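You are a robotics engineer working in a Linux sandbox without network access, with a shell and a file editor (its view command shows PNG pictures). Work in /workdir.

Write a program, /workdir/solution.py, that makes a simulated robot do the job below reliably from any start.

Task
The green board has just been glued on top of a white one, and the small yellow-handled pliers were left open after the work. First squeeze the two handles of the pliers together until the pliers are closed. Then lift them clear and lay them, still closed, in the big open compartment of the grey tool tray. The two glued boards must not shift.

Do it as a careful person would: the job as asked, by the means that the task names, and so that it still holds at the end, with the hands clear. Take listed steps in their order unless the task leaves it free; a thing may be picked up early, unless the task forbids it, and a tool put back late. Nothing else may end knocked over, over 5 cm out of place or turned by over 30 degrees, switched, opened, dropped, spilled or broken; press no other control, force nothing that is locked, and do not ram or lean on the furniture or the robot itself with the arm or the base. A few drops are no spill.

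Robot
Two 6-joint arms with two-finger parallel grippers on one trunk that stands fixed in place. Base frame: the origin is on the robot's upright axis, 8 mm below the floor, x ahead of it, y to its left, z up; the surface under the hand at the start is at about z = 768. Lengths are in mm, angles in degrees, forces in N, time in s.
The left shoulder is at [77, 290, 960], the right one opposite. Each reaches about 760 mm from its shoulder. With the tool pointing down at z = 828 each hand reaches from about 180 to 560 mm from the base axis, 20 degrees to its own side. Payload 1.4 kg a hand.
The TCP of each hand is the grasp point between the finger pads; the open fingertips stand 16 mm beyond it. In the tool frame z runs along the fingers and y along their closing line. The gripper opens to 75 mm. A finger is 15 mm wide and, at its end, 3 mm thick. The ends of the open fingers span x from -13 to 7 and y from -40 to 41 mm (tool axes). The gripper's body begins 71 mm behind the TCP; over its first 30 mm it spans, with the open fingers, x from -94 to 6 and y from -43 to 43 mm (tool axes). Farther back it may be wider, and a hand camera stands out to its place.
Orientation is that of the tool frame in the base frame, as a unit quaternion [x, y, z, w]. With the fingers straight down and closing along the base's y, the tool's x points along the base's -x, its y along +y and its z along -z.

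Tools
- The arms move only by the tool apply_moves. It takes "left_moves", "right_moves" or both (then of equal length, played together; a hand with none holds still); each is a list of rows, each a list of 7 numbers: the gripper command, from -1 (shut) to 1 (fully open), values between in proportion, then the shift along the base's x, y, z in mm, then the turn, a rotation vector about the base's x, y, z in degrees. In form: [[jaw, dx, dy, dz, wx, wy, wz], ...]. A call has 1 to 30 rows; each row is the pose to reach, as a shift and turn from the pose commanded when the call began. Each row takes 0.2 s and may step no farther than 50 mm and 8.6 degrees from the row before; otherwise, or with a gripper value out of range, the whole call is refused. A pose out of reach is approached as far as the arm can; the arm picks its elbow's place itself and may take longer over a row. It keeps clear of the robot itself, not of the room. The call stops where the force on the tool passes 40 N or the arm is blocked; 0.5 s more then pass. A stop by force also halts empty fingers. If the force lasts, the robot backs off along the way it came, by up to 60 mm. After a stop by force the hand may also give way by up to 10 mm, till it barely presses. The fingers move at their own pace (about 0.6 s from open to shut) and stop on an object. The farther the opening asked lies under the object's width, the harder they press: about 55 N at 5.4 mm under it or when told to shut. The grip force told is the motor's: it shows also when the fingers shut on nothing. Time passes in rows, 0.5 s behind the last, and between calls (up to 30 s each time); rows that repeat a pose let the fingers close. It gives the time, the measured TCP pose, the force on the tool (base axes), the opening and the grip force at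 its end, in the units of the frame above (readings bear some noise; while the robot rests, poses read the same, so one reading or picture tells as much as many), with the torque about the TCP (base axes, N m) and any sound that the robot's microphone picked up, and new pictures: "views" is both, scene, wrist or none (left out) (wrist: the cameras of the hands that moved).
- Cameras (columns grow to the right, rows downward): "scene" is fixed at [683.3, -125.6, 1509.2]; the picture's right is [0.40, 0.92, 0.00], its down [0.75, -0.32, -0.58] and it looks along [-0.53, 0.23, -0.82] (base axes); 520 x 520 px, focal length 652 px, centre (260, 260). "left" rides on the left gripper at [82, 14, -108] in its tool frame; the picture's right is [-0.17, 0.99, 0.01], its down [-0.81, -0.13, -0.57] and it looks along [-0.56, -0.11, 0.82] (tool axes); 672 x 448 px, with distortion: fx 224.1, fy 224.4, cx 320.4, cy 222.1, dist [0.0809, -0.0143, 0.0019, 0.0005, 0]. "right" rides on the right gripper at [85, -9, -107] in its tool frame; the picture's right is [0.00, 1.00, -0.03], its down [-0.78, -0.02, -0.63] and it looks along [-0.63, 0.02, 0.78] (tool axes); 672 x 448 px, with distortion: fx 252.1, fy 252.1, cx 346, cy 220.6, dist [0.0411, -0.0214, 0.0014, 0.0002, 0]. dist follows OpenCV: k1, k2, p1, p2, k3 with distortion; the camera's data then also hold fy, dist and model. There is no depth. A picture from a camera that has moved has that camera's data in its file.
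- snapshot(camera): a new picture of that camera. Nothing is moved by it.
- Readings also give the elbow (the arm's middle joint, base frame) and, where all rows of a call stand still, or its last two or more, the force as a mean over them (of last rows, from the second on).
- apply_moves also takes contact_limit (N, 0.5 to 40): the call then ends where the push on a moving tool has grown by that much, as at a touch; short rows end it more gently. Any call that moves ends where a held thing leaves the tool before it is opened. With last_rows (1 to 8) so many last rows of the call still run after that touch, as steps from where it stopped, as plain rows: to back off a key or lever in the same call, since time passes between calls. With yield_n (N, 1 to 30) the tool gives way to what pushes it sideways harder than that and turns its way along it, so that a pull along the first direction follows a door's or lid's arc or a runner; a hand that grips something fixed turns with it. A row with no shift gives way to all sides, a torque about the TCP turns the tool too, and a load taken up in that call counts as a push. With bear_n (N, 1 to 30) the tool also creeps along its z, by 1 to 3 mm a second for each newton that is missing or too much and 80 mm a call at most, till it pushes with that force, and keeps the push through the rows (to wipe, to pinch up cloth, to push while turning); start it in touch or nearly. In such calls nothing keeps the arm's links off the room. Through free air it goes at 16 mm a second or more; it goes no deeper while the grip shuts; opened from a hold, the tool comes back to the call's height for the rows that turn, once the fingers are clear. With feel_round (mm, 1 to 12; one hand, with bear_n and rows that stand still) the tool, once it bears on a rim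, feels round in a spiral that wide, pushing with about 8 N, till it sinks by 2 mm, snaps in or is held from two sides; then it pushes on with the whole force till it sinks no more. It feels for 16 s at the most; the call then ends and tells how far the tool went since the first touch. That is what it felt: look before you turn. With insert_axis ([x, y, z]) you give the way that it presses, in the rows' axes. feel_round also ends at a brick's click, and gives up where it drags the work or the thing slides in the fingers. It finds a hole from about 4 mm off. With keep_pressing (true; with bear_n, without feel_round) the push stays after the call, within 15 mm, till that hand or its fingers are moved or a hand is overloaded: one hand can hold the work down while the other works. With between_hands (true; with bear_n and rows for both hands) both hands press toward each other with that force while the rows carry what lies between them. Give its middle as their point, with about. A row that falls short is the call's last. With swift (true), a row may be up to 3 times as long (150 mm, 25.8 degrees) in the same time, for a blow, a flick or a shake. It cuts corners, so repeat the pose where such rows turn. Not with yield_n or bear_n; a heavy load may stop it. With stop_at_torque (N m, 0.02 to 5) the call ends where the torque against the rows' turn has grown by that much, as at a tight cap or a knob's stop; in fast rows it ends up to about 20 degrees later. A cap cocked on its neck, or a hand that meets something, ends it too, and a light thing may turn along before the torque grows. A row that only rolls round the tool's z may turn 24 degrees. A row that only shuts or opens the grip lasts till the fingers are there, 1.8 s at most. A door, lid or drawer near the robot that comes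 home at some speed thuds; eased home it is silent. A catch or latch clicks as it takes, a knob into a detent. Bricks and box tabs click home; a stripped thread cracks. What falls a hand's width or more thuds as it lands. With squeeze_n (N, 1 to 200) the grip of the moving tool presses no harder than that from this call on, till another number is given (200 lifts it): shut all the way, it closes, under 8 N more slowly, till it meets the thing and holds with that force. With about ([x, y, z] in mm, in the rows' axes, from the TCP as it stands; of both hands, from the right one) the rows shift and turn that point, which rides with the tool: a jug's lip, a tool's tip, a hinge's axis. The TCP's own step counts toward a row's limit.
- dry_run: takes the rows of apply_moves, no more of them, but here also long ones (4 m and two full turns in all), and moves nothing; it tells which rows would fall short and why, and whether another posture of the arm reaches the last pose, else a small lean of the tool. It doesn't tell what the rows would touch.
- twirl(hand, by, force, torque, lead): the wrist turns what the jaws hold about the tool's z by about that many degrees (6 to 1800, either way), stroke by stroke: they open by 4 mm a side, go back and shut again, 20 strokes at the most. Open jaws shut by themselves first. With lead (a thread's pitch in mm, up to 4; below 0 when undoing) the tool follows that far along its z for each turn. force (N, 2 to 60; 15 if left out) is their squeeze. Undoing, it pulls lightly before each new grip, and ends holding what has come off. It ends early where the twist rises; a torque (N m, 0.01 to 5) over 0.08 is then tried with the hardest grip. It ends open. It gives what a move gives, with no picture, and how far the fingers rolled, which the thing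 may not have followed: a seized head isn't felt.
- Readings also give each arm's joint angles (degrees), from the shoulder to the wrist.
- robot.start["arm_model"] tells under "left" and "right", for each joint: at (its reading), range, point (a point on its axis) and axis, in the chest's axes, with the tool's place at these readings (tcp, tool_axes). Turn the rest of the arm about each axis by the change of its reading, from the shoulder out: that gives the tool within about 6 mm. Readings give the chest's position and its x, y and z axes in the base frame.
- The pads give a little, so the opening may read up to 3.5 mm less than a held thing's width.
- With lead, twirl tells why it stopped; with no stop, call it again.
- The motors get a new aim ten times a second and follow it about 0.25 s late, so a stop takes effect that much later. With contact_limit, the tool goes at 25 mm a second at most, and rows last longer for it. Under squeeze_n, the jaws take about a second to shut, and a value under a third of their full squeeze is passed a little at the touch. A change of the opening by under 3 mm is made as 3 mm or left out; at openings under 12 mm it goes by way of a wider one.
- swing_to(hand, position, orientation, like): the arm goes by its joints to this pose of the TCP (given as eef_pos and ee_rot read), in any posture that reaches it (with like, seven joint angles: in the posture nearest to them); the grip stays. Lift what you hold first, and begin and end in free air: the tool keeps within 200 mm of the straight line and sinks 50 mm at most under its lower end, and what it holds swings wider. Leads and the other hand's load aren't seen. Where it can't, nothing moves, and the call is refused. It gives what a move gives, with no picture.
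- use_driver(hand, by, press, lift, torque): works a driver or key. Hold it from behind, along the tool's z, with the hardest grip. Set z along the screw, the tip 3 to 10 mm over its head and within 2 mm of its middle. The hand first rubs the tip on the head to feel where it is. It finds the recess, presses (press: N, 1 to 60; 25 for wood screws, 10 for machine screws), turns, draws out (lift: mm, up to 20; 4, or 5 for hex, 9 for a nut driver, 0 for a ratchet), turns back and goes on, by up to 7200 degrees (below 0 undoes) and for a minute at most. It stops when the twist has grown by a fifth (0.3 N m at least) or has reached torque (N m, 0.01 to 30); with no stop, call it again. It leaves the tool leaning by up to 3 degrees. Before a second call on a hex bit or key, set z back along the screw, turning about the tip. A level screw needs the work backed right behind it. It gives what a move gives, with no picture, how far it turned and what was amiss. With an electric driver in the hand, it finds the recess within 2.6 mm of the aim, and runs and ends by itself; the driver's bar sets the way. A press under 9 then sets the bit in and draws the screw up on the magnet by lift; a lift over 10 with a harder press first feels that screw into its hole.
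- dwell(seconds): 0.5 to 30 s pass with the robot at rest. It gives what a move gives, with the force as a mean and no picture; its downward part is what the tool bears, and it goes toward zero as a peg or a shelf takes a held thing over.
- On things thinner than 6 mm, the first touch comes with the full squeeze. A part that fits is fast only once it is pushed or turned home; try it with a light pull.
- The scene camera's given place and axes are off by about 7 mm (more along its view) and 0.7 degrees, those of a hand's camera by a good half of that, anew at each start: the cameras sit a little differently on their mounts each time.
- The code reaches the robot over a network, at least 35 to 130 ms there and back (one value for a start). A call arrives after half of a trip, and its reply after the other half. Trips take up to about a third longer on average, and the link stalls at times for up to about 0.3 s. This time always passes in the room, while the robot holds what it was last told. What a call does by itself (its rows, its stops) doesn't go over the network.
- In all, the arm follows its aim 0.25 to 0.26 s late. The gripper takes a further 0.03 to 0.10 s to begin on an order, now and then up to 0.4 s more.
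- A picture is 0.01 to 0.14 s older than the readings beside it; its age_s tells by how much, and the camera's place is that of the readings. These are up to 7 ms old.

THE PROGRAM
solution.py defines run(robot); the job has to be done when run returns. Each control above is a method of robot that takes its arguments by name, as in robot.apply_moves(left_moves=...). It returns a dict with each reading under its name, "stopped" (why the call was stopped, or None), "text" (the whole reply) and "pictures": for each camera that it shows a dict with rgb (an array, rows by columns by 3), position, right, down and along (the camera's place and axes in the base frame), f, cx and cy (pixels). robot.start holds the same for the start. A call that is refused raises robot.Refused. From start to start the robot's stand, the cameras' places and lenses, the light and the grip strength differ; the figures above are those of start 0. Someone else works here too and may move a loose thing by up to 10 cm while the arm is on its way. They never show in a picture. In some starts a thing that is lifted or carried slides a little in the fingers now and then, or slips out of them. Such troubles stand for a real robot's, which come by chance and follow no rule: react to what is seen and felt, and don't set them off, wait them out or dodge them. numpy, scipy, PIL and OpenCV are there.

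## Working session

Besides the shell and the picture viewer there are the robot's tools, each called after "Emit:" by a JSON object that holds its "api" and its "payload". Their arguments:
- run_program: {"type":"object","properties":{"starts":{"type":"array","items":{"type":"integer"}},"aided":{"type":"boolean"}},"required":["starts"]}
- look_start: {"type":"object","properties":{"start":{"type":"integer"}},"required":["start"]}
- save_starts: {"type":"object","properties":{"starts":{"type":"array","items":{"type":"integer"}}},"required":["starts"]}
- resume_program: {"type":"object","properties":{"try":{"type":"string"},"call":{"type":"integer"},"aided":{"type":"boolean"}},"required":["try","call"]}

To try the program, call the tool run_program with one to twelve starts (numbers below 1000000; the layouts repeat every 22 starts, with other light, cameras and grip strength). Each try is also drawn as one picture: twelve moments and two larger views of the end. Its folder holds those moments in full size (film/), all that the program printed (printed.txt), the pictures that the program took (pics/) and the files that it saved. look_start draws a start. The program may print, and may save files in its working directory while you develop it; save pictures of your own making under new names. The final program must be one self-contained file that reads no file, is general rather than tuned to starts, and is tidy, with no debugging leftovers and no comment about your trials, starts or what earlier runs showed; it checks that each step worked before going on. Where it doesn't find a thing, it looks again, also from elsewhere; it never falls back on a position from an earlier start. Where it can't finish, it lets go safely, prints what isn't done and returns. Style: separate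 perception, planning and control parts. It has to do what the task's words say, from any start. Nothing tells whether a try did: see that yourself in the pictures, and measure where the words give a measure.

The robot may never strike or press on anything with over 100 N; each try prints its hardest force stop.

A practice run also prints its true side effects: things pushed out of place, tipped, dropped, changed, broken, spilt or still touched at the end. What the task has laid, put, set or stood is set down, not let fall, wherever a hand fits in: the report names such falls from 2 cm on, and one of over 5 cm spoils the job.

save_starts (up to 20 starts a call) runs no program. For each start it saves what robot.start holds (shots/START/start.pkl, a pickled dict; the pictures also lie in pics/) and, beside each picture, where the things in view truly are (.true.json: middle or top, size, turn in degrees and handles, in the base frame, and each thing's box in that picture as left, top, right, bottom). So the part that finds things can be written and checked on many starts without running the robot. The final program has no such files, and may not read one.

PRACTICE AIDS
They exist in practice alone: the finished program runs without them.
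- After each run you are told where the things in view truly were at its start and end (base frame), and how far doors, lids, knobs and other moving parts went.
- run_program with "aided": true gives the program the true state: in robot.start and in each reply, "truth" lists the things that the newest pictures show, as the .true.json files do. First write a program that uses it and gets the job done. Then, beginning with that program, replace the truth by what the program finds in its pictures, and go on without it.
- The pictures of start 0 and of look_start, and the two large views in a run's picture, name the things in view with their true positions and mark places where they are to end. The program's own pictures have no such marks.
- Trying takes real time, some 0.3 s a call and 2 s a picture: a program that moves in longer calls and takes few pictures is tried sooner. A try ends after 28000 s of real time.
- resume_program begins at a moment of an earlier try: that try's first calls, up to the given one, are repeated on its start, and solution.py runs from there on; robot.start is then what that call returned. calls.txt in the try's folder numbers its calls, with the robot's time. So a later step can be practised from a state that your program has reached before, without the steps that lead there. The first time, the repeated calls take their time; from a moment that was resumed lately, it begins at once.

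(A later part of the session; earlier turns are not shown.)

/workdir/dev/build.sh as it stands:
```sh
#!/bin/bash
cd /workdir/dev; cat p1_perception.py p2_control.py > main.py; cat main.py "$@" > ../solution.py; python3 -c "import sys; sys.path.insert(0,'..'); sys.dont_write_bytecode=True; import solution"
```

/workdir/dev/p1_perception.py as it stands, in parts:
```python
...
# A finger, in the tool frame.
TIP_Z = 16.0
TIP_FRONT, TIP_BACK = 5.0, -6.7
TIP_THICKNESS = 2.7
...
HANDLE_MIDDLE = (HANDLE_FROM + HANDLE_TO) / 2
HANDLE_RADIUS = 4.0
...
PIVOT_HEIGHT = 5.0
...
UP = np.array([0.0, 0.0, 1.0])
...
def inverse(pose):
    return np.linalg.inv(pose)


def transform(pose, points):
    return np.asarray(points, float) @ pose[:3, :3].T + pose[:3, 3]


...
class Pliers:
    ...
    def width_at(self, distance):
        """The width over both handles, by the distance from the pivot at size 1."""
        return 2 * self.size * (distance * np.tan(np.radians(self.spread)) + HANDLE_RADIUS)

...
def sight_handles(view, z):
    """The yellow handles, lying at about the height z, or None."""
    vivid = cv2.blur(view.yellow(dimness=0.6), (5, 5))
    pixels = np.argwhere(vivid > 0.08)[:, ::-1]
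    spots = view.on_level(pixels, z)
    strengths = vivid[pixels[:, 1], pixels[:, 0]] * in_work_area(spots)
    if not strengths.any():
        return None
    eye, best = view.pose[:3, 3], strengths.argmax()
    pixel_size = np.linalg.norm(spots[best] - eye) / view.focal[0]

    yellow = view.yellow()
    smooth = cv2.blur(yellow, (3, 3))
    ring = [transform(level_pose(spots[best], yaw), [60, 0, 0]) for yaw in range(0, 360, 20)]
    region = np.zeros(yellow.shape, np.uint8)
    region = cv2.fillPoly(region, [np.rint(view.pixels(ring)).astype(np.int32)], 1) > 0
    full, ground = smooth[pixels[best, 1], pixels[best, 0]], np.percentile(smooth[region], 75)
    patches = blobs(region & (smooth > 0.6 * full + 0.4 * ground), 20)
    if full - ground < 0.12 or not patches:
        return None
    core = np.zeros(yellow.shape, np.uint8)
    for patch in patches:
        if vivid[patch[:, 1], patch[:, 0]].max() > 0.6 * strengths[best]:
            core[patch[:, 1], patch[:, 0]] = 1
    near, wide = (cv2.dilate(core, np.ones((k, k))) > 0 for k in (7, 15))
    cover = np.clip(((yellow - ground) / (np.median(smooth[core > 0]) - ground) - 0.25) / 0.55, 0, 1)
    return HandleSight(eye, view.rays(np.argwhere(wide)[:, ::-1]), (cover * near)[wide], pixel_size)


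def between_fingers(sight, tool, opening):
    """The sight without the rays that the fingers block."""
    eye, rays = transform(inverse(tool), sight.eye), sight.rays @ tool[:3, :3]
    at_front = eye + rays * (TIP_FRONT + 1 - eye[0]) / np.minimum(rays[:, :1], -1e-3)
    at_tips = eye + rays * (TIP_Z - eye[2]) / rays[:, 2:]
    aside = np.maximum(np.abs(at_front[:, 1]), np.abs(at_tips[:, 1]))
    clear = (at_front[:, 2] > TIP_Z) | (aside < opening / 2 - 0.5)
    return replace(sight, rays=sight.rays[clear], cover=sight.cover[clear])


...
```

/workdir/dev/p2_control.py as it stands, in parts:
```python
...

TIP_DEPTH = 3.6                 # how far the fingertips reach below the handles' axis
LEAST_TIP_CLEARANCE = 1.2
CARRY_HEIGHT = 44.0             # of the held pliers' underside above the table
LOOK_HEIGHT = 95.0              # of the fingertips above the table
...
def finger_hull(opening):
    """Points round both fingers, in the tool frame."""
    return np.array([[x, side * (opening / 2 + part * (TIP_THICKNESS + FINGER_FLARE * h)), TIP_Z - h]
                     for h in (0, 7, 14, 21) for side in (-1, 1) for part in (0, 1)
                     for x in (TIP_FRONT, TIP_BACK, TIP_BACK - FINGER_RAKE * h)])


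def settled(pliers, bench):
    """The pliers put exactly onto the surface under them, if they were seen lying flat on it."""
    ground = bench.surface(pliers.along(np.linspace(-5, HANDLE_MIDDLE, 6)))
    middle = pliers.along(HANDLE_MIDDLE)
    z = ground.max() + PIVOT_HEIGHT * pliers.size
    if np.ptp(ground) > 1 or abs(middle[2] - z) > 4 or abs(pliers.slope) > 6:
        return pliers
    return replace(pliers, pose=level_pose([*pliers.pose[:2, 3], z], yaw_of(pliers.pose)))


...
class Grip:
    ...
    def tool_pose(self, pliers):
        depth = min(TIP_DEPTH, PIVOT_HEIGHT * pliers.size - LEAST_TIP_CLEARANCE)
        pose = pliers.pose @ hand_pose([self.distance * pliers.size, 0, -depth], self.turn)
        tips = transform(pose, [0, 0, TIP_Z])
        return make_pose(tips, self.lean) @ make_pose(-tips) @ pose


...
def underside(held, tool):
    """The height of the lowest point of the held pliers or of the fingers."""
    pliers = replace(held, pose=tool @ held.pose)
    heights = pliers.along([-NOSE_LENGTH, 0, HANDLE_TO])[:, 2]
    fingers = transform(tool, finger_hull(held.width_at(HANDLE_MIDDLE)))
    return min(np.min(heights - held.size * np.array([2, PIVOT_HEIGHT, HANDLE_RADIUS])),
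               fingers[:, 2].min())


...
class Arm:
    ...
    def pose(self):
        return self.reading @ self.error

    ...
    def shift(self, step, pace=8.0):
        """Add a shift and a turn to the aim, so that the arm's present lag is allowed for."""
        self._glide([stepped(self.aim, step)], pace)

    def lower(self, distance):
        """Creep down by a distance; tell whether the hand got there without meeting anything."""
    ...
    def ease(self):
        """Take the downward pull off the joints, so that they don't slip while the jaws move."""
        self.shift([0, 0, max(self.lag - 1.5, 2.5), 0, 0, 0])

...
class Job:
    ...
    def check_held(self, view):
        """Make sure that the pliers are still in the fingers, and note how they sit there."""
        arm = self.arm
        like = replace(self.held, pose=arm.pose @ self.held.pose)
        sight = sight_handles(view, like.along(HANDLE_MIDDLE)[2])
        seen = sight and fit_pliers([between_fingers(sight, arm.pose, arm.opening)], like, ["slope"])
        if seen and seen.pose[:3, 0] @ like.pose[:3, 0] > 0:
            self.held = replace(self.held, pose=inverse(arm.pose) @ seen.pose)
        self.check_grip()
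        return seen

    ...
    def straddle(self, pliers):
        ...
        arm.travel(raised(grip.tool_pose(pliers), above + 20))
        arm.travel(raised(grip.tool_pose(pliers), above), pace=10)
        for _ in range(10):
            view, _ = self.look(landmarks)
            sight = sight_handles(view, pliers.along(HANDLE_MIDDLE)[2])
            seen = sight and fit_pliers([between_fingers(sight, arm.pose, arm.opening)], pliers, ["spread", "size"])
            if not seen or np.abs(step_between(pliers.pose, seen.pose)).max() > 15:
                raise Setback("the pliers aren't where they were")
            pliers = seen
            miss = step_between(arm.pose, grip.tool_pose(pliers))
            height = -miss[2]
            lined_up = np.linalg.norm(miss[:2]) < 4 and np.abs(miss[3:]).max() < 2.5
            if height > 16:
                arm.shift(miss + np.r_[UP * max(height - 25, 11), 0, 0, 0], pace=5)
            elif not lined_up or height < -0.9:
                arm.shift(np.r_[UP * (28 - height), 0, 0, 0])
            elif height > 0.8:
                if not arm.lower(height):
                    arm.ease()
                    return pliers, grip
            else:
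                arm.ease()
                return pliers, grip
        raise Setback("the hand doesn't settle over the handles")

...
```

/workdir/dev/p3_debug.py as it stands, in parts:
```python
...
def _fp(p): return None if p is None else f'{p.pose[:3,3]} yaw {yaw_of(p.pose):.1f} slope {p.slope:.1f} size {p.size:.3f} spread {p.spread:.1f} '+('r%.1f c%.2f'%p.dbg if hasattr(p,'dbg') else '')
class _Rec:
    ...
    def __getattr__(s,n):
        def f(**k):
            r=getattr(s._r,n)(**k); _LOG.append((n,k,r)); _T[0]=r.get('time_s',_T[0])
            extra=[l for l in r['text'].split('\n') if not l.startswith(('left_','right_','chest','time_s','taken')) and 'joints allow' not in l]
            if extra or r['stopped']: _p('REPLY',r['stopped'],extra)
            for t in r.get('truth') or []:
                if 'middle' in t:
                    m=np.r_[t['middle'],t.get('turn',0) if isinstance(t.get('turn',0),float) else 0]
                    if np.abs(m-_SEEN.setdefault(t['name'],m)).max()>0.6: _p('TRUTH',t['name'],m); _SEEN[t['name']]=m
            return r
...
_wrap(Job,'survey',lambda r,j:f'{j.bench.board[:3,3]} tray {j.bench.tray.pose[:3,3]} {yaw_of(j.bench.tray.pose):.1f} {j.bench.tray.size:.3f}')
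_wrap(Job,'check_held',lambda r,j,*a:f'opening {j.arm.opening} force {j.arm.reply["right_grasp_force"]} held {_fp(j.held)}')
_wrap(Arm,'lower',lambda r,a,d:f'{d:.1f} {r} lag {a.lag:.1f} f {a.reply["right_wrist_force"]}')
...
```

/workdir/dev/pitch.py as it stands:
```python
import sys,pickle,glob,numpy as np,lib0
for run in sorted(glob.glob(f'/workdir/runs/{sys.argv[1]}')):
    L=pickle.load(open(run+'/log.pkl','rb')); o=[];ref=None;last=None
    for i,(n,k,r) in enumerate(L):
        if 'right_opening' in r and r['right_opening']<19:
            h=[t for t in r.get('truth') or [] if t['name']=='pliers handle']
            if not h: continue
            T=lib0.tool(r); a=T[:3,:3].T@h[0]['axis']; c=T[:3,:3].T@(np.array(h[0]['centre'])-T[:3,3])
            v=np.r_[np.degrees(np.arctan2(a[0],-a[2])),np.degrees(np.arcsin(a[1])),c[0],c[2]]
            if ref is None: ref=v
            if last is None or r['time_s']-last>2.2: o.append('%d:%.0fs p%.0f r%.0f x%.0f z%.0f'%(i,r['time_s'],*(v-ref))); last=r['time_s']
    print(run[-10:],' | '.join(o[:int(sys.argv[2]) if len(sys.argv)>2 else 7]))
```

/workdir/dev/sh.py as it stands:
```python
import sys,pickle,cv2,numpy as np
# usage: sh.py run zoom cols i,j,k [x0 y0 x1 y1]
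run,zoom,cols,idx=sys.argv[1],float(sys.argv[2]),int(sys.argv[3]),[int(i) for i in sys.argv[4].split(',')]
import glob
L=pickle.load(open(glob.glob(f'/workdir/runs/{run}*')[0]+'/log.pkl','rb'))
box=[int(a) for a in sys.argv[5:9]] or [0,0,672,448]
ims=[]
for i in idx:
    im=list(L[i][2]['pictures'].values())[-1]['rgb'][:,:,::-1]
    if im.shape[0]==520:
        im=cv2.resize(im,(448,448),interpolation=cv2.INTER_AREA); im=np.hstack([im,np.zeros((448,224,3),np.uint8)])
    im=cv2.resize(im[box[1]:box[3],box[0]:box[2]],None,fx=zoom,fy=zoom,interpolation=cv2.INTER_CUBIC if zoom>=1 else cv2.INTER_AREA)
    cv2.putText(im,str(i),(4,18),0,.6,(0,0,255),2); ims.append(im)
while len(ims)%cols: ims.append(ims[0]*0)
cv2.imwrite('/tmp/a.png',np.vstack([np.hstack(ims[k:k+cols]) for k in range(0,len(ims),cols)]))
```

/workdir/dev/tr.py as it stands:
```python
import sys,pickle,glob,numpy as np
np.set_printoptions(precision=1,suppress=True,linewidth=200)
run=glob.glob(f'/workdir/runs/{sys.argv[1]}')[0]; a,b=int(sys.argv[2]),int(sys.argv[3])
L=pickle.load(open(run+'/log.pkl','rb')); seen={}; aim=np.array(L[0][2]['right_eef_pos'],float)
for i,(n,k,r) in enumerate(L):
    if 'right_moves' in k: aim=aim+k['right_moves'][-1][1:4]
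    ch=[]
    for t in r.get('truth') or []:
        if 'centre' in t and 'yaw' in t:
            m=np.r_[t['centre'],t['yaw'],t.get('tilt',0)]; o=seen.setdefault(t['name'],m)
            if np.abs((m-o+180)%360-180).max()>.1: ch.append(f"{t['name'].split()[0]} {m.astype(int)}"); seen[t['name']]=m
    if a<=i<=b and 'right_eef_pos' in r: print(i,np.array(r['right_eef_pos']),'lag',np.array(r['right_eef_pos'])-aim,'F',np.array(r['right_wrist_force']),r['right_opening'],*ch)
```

View /tmp/a.png

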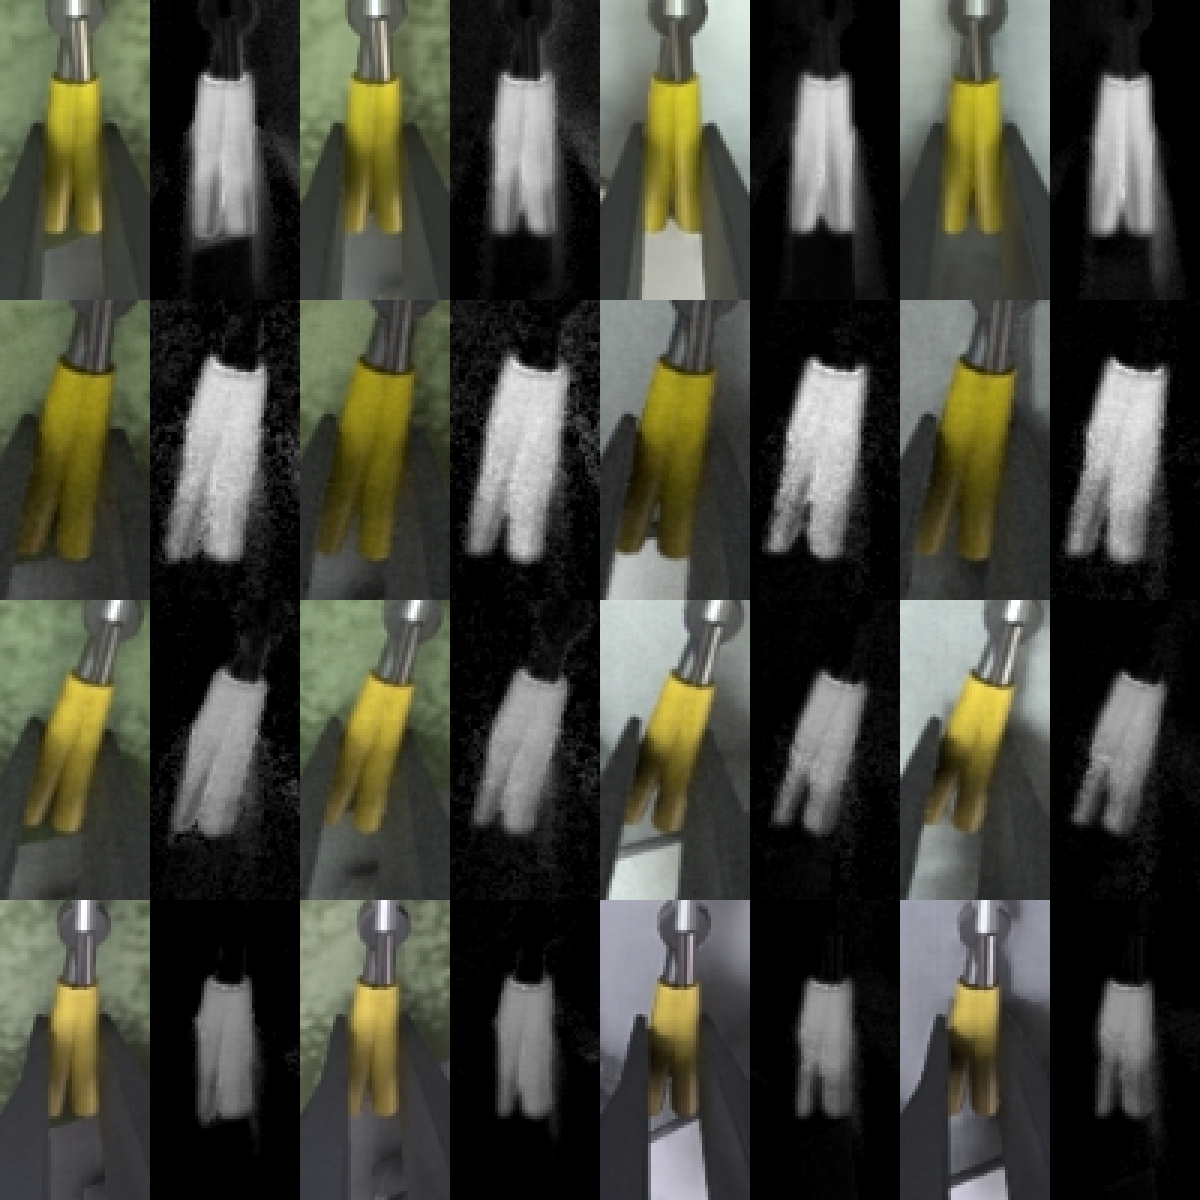

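```bash
cd /workdir/dev && python3 - <<'E'
p=open('p1_perception.py').read()
p=p.replace('''TIP_Z = 16.0
''','''TIP_Z = 16.0                    # where it is seen to end
TIP_END = 16.85                 # where it touches
''')
p=p.replace("smooth > 0.6 * full + 0.4 * ground","smooth > 0.45 * full + 0.55 * ground")
p=p.replace('''    cover = np.clip(((yellow - ground) / (np.median(smooth[core > 0]) - ground) - 0.25) / 0.55, 0, 1)
''','''    peak = np.maximum(cv2.dilate(smooth, np.ones((7, 7))) - ground, 0.6 * (full - ground))
    cover = np.clip(((yellow - ground) / peak - 0.3) / 0.5, 0, 1)
''')
open('p1_perception.py','w').write(p)
c=open('p2_control.py').read()
c=c.replace("TIP_Z","TIP_END")
c=c.replace('''TIP_DEPTH = 3.6                 # how far the fingertips reach below the handles' axis
LEAST_TIP_CLEARANCE = 1.2
''','''TIP_CLEARANCE = 2.0             # of the fingertips over what the pliers lie on
''')
c=c.replace("depth = min(TIP_DEPTH, PIVOT_HEIGHT * pliers.size - LEAST_TIP_CLEARANCE)","depth = PIVOT_HEIGHT * pliers.size - TIP_CLEARANCE")
c=c.replace('''            height = -miss[2]
''','''            height = (lowest_tip(arm.pose, arm.opening)
                      - lowest_tip(grip.tool_pose(pliers), arm.opening))
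''')
c=c.replace('''            elif not lined_up or height < -0.9:
                arm.shift(np.r_[UP * (28 - height), 0, 0, 0])
            elif height > 0.8:
                if not arm.lower(height):
                    arm.ease()
                    return pliers, grip
            else:
                arm.ease()
                return pliers, grip
''','''            elif not lined_up or height < -0.9:
                arm.shift(np.r_[UP * (28 - height), 0, 0, 0])
            elif height > 0.9:
                arm.lower(height)
                arm.ease()
            else:
                return pliers, grip
''')
c=c.replace('''            pliers = seen
''','''            pliers = settled(seen, self.bench)
''')
c=c.replace('''def settled(''','''def lowest_tip(tool, opening):
    return transform(tool, finger_hull(opening))[:, 2].min()


def settled(''')
c=c.replace('''    fingers = transform(tool, finger_hull(held.width_at(HANDLE_MIDDLE)))
    return min(np.min(heights - held.size * np.array([2, PIVOT_HEIGHT, HANDLE_RADIUS])),
               fingers[:, 2].min())
''','''    return min(np.min(heights - held.size * np.array([2, PIVOT_HEIGHT, HANDLE_RADIUS])),
               lowest_tip(tool, held.width_at(HANDLE_MIDDLE)) - 1)
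''')
c=c.replace('''        if seen and seen.pose[:3, 0] @ like.pose[:3, 0] > 0:
            self.held = replace(self.held, pose=inverse(arm.pose) @ seen.pose)
''','''        self.dbg = seen and replace(self.held, pose=inverse(arm.pose) @ seen.pose)
''')
open('p2_control.py','w').write(c)
d=open('p3_debug.py').read()
d=d.replace("held {_fp(j.held)}'","held {_fp(j.held)} seen {_fp(j.dbg)}'")
a=d.index("            for t in r.get('truth')"); b=d.index("            return r\n        return f")
d=d[:a]+d[b:]
open('p3_debug.py','w').write(d)
E
echo "
TIP_CLEARANCE = 3.8" > x.py; ./build.sh p3_debug.py x.py; python3 t6.py | cut -c1-150 | sed -n '1,14p;35p'
```

```text
(6, 8) [420.54 -68.06 798.86  63.38   1.73  93.65  12.6    4.61   0.03]
(54, 56) [329.58 121.68 779.74 -56.53   0.52  90.18   4.78   4.09   0.01]
(99, 101) [330.42 122.32 779.74 -57.41   0.27  90.52   4.79   4.02   0.01]
6 [420.54 -68.32 799.3   63.39   0.    94.54  12.5    4.47   0.03]
11 [420.36 -68.16 799.3   63.42   0.    94.86  12.43   4.5    0.02]
15 [420.25 -68.36 799.3   63.47   0.    95.34  12.32   4.29   0.03]
23 [420.31 -68.32 799.3   63.48   0.    95.52  12.3    4.2    0.03]
54 [330.33 121.62 778.5  -56.4    0.    90.35   4.77   4.07   0.01]
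63 [330.01 121.34 778.5  -56.13   0.    92.47   4.58   4.18   0.01]
76 [330.1  121.35 778.5  -56.2    0.    92.92   4.63   4.08   0.01]
held 26 [417.29 -69.91 812.78  63.32   0.45  94.     5.     4.28   0.02]
held 28 [417.01 -70.57 812.78  63.14  -2.27  94.     5.     4.25   0.02]
held 30 [417.03 -70.54 812.78  63.84  -2.97  94.     5.     3.62   0.02]
held 33 [417.06 -70.46 812.78  63.8   -2.48  94.     5.     3.66   0.01]
[63.15 98.96 12.97  4.77  0.04 64.02 98.91 12.41  5.09  0.06] 0.17583894729614258
```

Emit:
{"api": "run_program", "payload": {"starts": [0,5,39], "aided": true}}

```text
start 0: the program ran to its end; ended at 82 s after 56 calls; force stops 0; side effects: none; picture: runs/012_start0/film.png
truly, at the start (base frame, mm): small pliers middle [409.0, -96.0, 796.0], turned -180.0 degrees; pliers handle middle [403.0, -86.0, 797.0], turned to -0.0 degrees (shut -16.0, open 3.0); grey tool tray top [343.0, 133.0, 771.0], turned -176.0 degrees; green printed cover middle [409.0, -96.0, 786.0], turned -180.0 degrees; white printed plaque middle [409.0, -96.0, 774.0], turned -180.0 degrees; grey tool tray middle [366.0, 103.0, 781.0], turned -176.0 degrees; blue screwdriver middle [392.0, 132.0, 779.0], turned -180.0 degrees; crochet hook middle [468.0, 219.0, 771.0], turned -180.0 degrees; white yarn skein middle [541.0, 71.0, 807.0], turned -11.0 degrees; white yarn length middle [548.0, 243.0, 775.0]; tweezer leg middle [622.0, 113.0, 772.0], turned to -0.0 degrees (shut 0.0, open 6.0); hex driver middle [630.0, 216.0, 774.0], turned -180.0 degrees
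truly, at the end (base frame, mm): small pliers middle [325.0, 132.0, 776.0], turned 68.0 degrees; pliers handle middle [333.0, 129.0, 776.0], turned to -16.0 degrees (shut -16.0, open 3.0); grey tool tray top [343.0, 133.0, 771.0], turned -176.0 degrees; green printed cover middle [409.0, -96.0, 786.0], turned -180.0 degrees; white printed plaque middle [409.0, -96.0, 774.0], turned -180.0 degrees; blue screwdriver middle [392.0, 132.0, 779.0], turned -180.0 degrees; grey tool tray middle [366.0, 103.0, 781.0], turned -176.0 degrees; crochet hook middle [468.0, 219.0, 771.0], turned -180.0 degrees; white yarn skein middle [541.0, 71.0, 807.0], turned -11.0 degrees; white yarn length middle [548.0, 243.0, 775.0]; tweezer leg middle [622.0, 113.0, 772.0], turned to -0.0 degrees (shut 0.0, open 6.0); hex driver middle [630.0, 216.0, 774.0], turned -180.0 degrees
truly, parts that move: pliers handle turns from -16 (shut) to 3 (open) degrees: -0 at the start, -16 to -0 on the way, -16 at the end; tweezer leg turns from 0 (shut) to 6 (open) degrees: -0 at the start, -0 to -0 on the way, -0 at the end
Done: the pliers lie closed in the tray's big compartment.

start 5: the program ran to its end; ended at 84 s after 64 calls; force stops 0; side effects: none; picture: runs/012_start5/film.png
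truly, at the start (base frame, mm): small pliers middle [355.0, -150.0, 790.0], turned -176.0 degrees; pliers handle middle [349.0, -141.0, 790.0], turned to -0.0 degrees (shut -16.0, open 3.0); grey tool tray top [270.0, 75.0, 764.0], turned -176.0 degrees; green printed cover middle [355.0, -150.0, 780.0], turned -176.0 degrees; white printed plaque middle [355.0, -150.0, 768.0], turned -176.0 degrees; blue screwdriver middle [326.0, 76.0, 773.0], turned -176.0 degrees; grey tool tray middle [294.0, 45.0, 775.0], turned -176.0 degrees; crochet hook middle [396.0, 168.0, 765.0], turned -176.0 degrees; white yarn skein middle [477.0, 24.0, 801.0], turned -7.0 degrees; white yarn length middle [480.0, 188.0, 769.0]; tweezer leg middle [541.0, 90.0, 766.0], turned to -0.0 degrees (shut 0.0, open 6.0); black tweezers middle [542.0, 96.0, 768.0], turned -176.0 degrees; hex driver middle [557.0, 175.0, 768.0], turned -176.0 degrees; white printed bracket middle [625.0, -294.0, 783.0], turned -176.0 degrees
truly, at the end (base frame, mm): small pliers middle [260.0, 67.0, 770.0], turned 178.0 degrees; pliers handle middle [260.0, 75.0, 770.0], turned to -16.0 degrees (shut -16.0, open 3.0); grey tool tray top [270.0, 75.0, 764.0], turned -176.0 degrees; green printed cover middle [355.0, -150.0, 780.0], turned -176.0 degrees; white printed plaque middle [355.0, -150.0, 768.0], turned -176.0 degrees; blue screwdriver middle [326.0, 76.0, 773.0], turned -176.0 degrees; grey tool tray middle [294.0, 45.0, 775.0], turned -176.0 degrees; crochet hook middle [396.0, 168.0, 765.0], turned -176.0 degrees; white yarn skein middle [477.0, 24.0, 801.0], turned -7.0 degrees; white yarn length middle [480.0, 188.0, 769.0]; tweezer leg middle [541.0, 90.0, 766.0], turned to -0.0 degrees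 (shut 0.0, open 6.0); black tweezers middle [542.0, 96.0, 768.0], turned -176.0 degrees; hex driver middle [557.0, 175.0, 768.0], turned -176.0 degrees
truly, parts that move: pliers handle turns from -16 (shut) to 3 (open) degrees: -0 at the start, -16 to -0 on the way, -16 at the end; tweezer leg turns from 0 (shut) to 6 (open) degrees: -0 at the start, -0 to -0 on the way, -0 at the end
Done: the pliers lie closed in the tray's big compartment.

start 39: the program ran to its end; ended at 83 s after 53 calls; force stops 0; side effects: none; picture: runs/012_start39/film.png
truly, at the start (base frame, mm): small pliers middle [380.0, -118.0, 788.0], turned -178.0 degrees; pliers handle middle [373.0, -108.0, 788.0], turned to -0.1 degrees (shut -16.0, open 3.0); grey tool tray top [301.0, 111.0, 762.0], turned -178.0 degrees; green printed cover middle [380.0, -118.0, 778.0], turned -178.0 degrees; white printed plaque middle [380.0, -118.0, 766.0], turned -178.0 degrees; grey tool tray middle [324.0, 79.0, 773.0], turned -178.0 degrees; blue screwdriver middle [358.0, 110.0, 771.0], turned -178.0 degrees; white yarn skein middle [507.0, 52.0, 799.0], turned -9.0 degrees; crochet hook middle [430.0, 199.0, 763.0], turned -178.0 degrees; yarn end middle [550.0, -6.0, 766.0]; white printed bracket middle [644.0, -270.0, 781.0], turned -178.0 degrees; white yarn length middle [510.0, 217.0, 767.0]; black tweezers middle [574.0, 122.0, 766.0], turned -178.0 degrees; hex driver middle [592.0, 200.0, 765.0], turned -178.0 degrees
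truly, at the end (base frame, mm): small pliers middle [367.0, -39.0, 764.0], turned 137.0 degrees; pliers handle middle [372.0, -32.0, 764.0], turned to -16.0 degrees (shut -16.0, open 3.0); grey tool tray top [301.0, 111.0, 762.0], turned -178.0 degrees; green printed cover middle [380.0, -118.0, 778.0], turned -178.0 degrees; white printed plaque middle [380.0, -118.0, 766.0], turned -178.0 degrees; grey tool tray middle [324.0, 79.0, 773.0], turned -178.0 degrees; blue screwdriver middle [358.0, 110.0, 771.0], turned -178.0 degrees; white yarn skein middle [507.0, 52.0, 799.0], turned -9.0 degrees; crochet hook middle [430.0, 199.0, 763.0], turned -178.0 degrees; white yarn length middle [510.0, 217.0, 767.0]; hex driver middle [592.0, 200.0, 765.0], turned -178.0 degrees; white printed bracket middle [644.0, -270.0, 781.0], turned -178.0 degrees
truly, parts that move: pliers handle turns from -16 (shut) to 3 (open) degrees: -0.1 at the start, -16 to -0.1 on the way, -16 at the end
Trying again: the right arm stopped: stopped in row 7 (right hand): the held thing left the tool; the commanded pose is now the measured one.
Trying again: the fingers can't get at the handles.
Trying again: the fingers can't get at the handles.
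Trying again: the fingers can't get at the handles.
Trying again: the fingers can't get at the handles.
Not done: the pliers don't lie closed in the tray, because too many attempts went wrong.
```

```bash
cd /workdir/dev; for s in 0 5 39; do grep -B2 -m1 'straddle ok' ../runs/012_start$s/out.txt | head -1 | cut -c1-120; done; python3 pitch.py '012*' 5; sed -n '18,42p' ../runs/012_start39/out.txt | cut -c1-220; python3 tr.py 012_start39 24 31;  python3 sh.py 012_start39 1 2 32,34
```

```text
[24 30s] look ['board'] err [ 6.4  3.5  2.3 -1.   0.2 -1.8] tips above table 28.0 tilt 0.2 lag 1.7 tcp [418.8 -71.8 815.
[25 32s] look ['board'] err [ 3.1  0.9  0.7 -1.4  1.9  0.2] tips above table 27.7 tilt 0.3 lag 1.7 tcp [ 359.8 -123.6  8
[22 29s] look ['board'] err [ 3.9  6.2 -2.8 -3.2  1.   0.3] tips above table 28.3 tilt 0.3 lag 1.9 tcp [383.3 -88.3 801.
012_start0 25:32s p0 r0 x0 z0 | 27:35s p0 r0 x0 z1 | 29:44s p3 r1 x-12 z5 | 31:49s p3 r2 x-12 z5 | 33:53s p3 r1 x-12 z6
12_start39 23:32s p0 r0 x0 z0 | 25:34s p-0 r0 x-1 z1 | 27:41s p1 r0 x-12 z45
012_start5 26:34s p0 r0 x0 z0 | 28:37s p0 r0 x-0 z1 | 30:45s p-1 r2 x-1 z3 | 32:50s p-1 r2 x-1 z3 | 34:52s p-1 r2 x-1 z4
[22 29s] straddle ok
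[24 32s] fit_pliers 1 [ 366.  -119.5  785.8] yaw 61.3 slope -0.6 size 0.994 spread 4.5 r4.2 c0.02
[24 32s] check_held opening 13.3 force 50.4 held [34.8  0.1 16.1] yaw 179.5 slope -0.2 size 0.994 spread 4.5  seen [35.3  0.1 15.7] yaw -180.0 slope 0.4 size 0.994 spread 4.5 
[24 32s] squeeze ok
[26 35s] look ['board', 'tray'] err [ 4.2  6.2 -3.5 -3.1  1.2  0.3] tips above table 43.6 tilt 1.9 lag -7.5 tcp [380.7 -90.3 817.2]
[26 35s] fit_pliers 1 [ 362.6 -121.8  804.1] yaw 60.8 slope -4.3 size 0.994 spread 4.5 r4.2 c0.02
[26 35s] check_held opening 13.1 force 49.8 held [34.8  0.1 16.1] yaw 179.5 slope -0.2 size 0.994 spread 4.5  seen [36.   0.5 14.2] yaw -179.4 slope 2.7 size 0.994 spread 4.5 
[26 35s] plan_laying [292.1 144.9 780.3] heading 68 tilt 0.3
[27 41s] REPLY stopped in row 7 (right hand): the held thing left the tool; the commanded pose is now the measured one ['stopped in row 7 (right hand): the held thing left the tool; the commanded pose is now the measured
[27 41s] carry RAISED the right arm stopped: stopped in row 7 (right hand): the held thing left the tool; the commanded pose is now the measured one
[30 44s] fit_pliers 1 [347.2 -24.3 761.4] yaw 9.1 slope 0.0 size 0.945 spread 4.9 r4.0 c0.01
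[32 48s] look ['board', 'tray'] err [ 2.3  7.4 -4.8 -3.5  0.6  0.2] tips above table 86.9 tilt 3.4 lag -4.3 tcp [359.6 -48.7 862.4]
[34 52s] look ['board', 'tray'] err [ 8.4  4.9 -5.4 -3.7  0.4 -0.1] tips above table 96.0 tilt 0.9 lag 2.4 tcp [363.3   7.9 869.7]
[34 52s] fit_pliers 2 [356.1 -24.5 757.9] yaw 8.4 slope 4.6 size 0.903 spread 4.7 r4.3 c0.02
[34 52s] find_pliers ok
[34 52s] plan_grip None
[34 52s] straddle RAISED the fingers can't get at the handles
[36 55s] fit_pliers 1 [354.1 -24.4 761.4] yaw 7.7 slope 0.0 size 0.938 spread 4.3 r4.1 c0.03
[38 58s] look ['board', 'tray'] err [ 1.7  6.6 -5.2 -3.2  0.5  0.3] tips above table 90.5 tilt 0.4 lag -4.6 tcp [364.6 -55.3 863.9]
[40 61s] look ['board', 'tray'] err [ 8.5  5.3 -5.3 -3.6  0.5 -0. ] tips above table 97.4 tilt 0.1 lag 2.5 tcp [369.9   9.4 870.6]
[40 61s] fit_pliers 2 [355.6 -24.7 758.5] yaw 8.4 slope 3.2 size 0.920 spread 4.7 r4.2 c0.02
[40 61s] find_pliers ok
[40 61s] plan_grip None
[40 61s] straddle RAISED the fingers can't get at the handles
[42 65s] fit_pliers 1 [354.  -24.3 761.4] yaw 7.6 slope 0.0 size 0.941 spread 4.3 r4.1 c0.03
24 [379.1 -94.7 804.2] lag [1.3 0.9 1.6] F [-1.8  0.9  0.1] 13.3
25 [376.5 -96.6 820.8] lag [-2.6 -1.9 -7.4] F [-0.4 -0.2 -2.3] 13.1 small [ 375 -120  804 -171    1]
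26 [376.5 -96.5 820.7] lag [-2.6 -1.8 -7.5] F [-0.6  0.  -2.2] 13.1
27 [348.2 -19.9 824.9] lag [  59.7 -157.9   -1.4] F [ 0.2  0.  -0.7] 0.0 small [367 -39 764 137   0]
28 [346.6 -21.8 863.4] lag [  58.1 -159.8   -9.6] F [-0.1 -0.5 -1.2] 0.0
29 [346.7 -21.9 864.6] lag [  58.2 -159.9   -8.4] F [ 1.3  0.2 -2.1] 74.8
30 [346.7 -21.9 864.6] lag [  58.2 -159.9   -8.4] F [ 1.  -0.2 -0.9] 74.8
31 [357.3 -55.8 867.4] lag [  57.7 -156.6   -5.5] F [ 7.4  4.9 -0.4] 74.8
```

View /workdir/runs/012_start39/film.png

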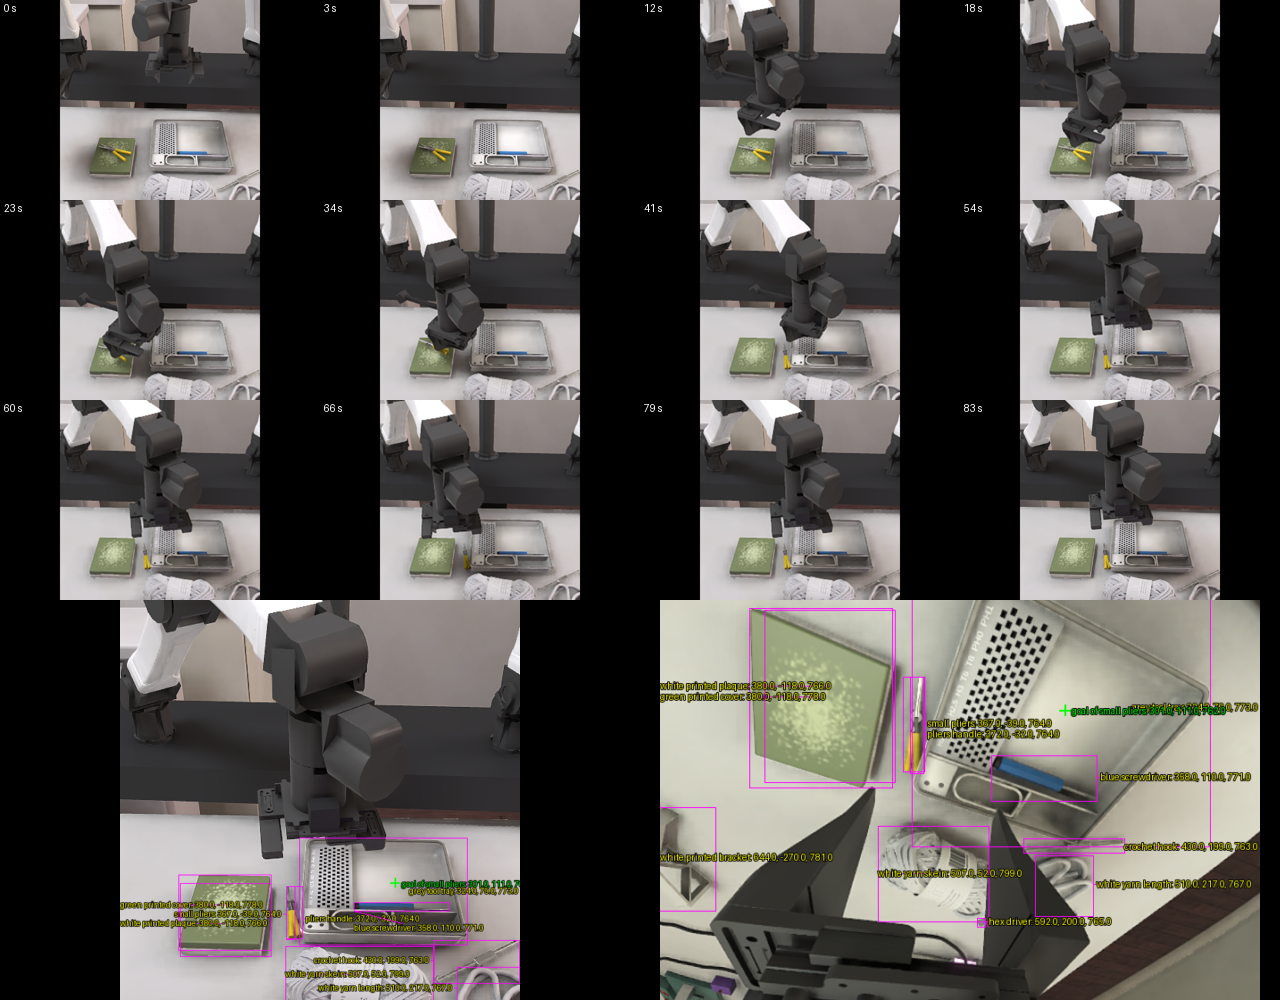

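```bash
cd /workdir/dev; ./build.sh p3_debug.py; cat > summ.py <<'E'
import sys,pickle,glob,numpy as np,re
for run in sorted(glob.glob(f'/workdir/runs/{sys.argv[1]}')):
    out=open(run+'/out.txt').read().split('\n'); cl=[]; tips=None
    for l in out:
        m=re.search(r'tips above table (\S+)',l)
        if m: tips=m.group(1)
        if 'straddle ok' in l: cl.append(tips)
    print(run.split('/')[-1],'grip tips',cl,'lower',[l.split()[4] for l in out if ' lower ' in l],'seen',[re.sub(r'.*seen \[ ?(\S+).*slope (\S+).*',r'\1/\2',l) if 'seen [' in l else None for l in out if 'check_held opening' in l],[l[:70] for l in out if 'RAISED' in l or 'Error' in l])
E
```

```text
(no output)
```

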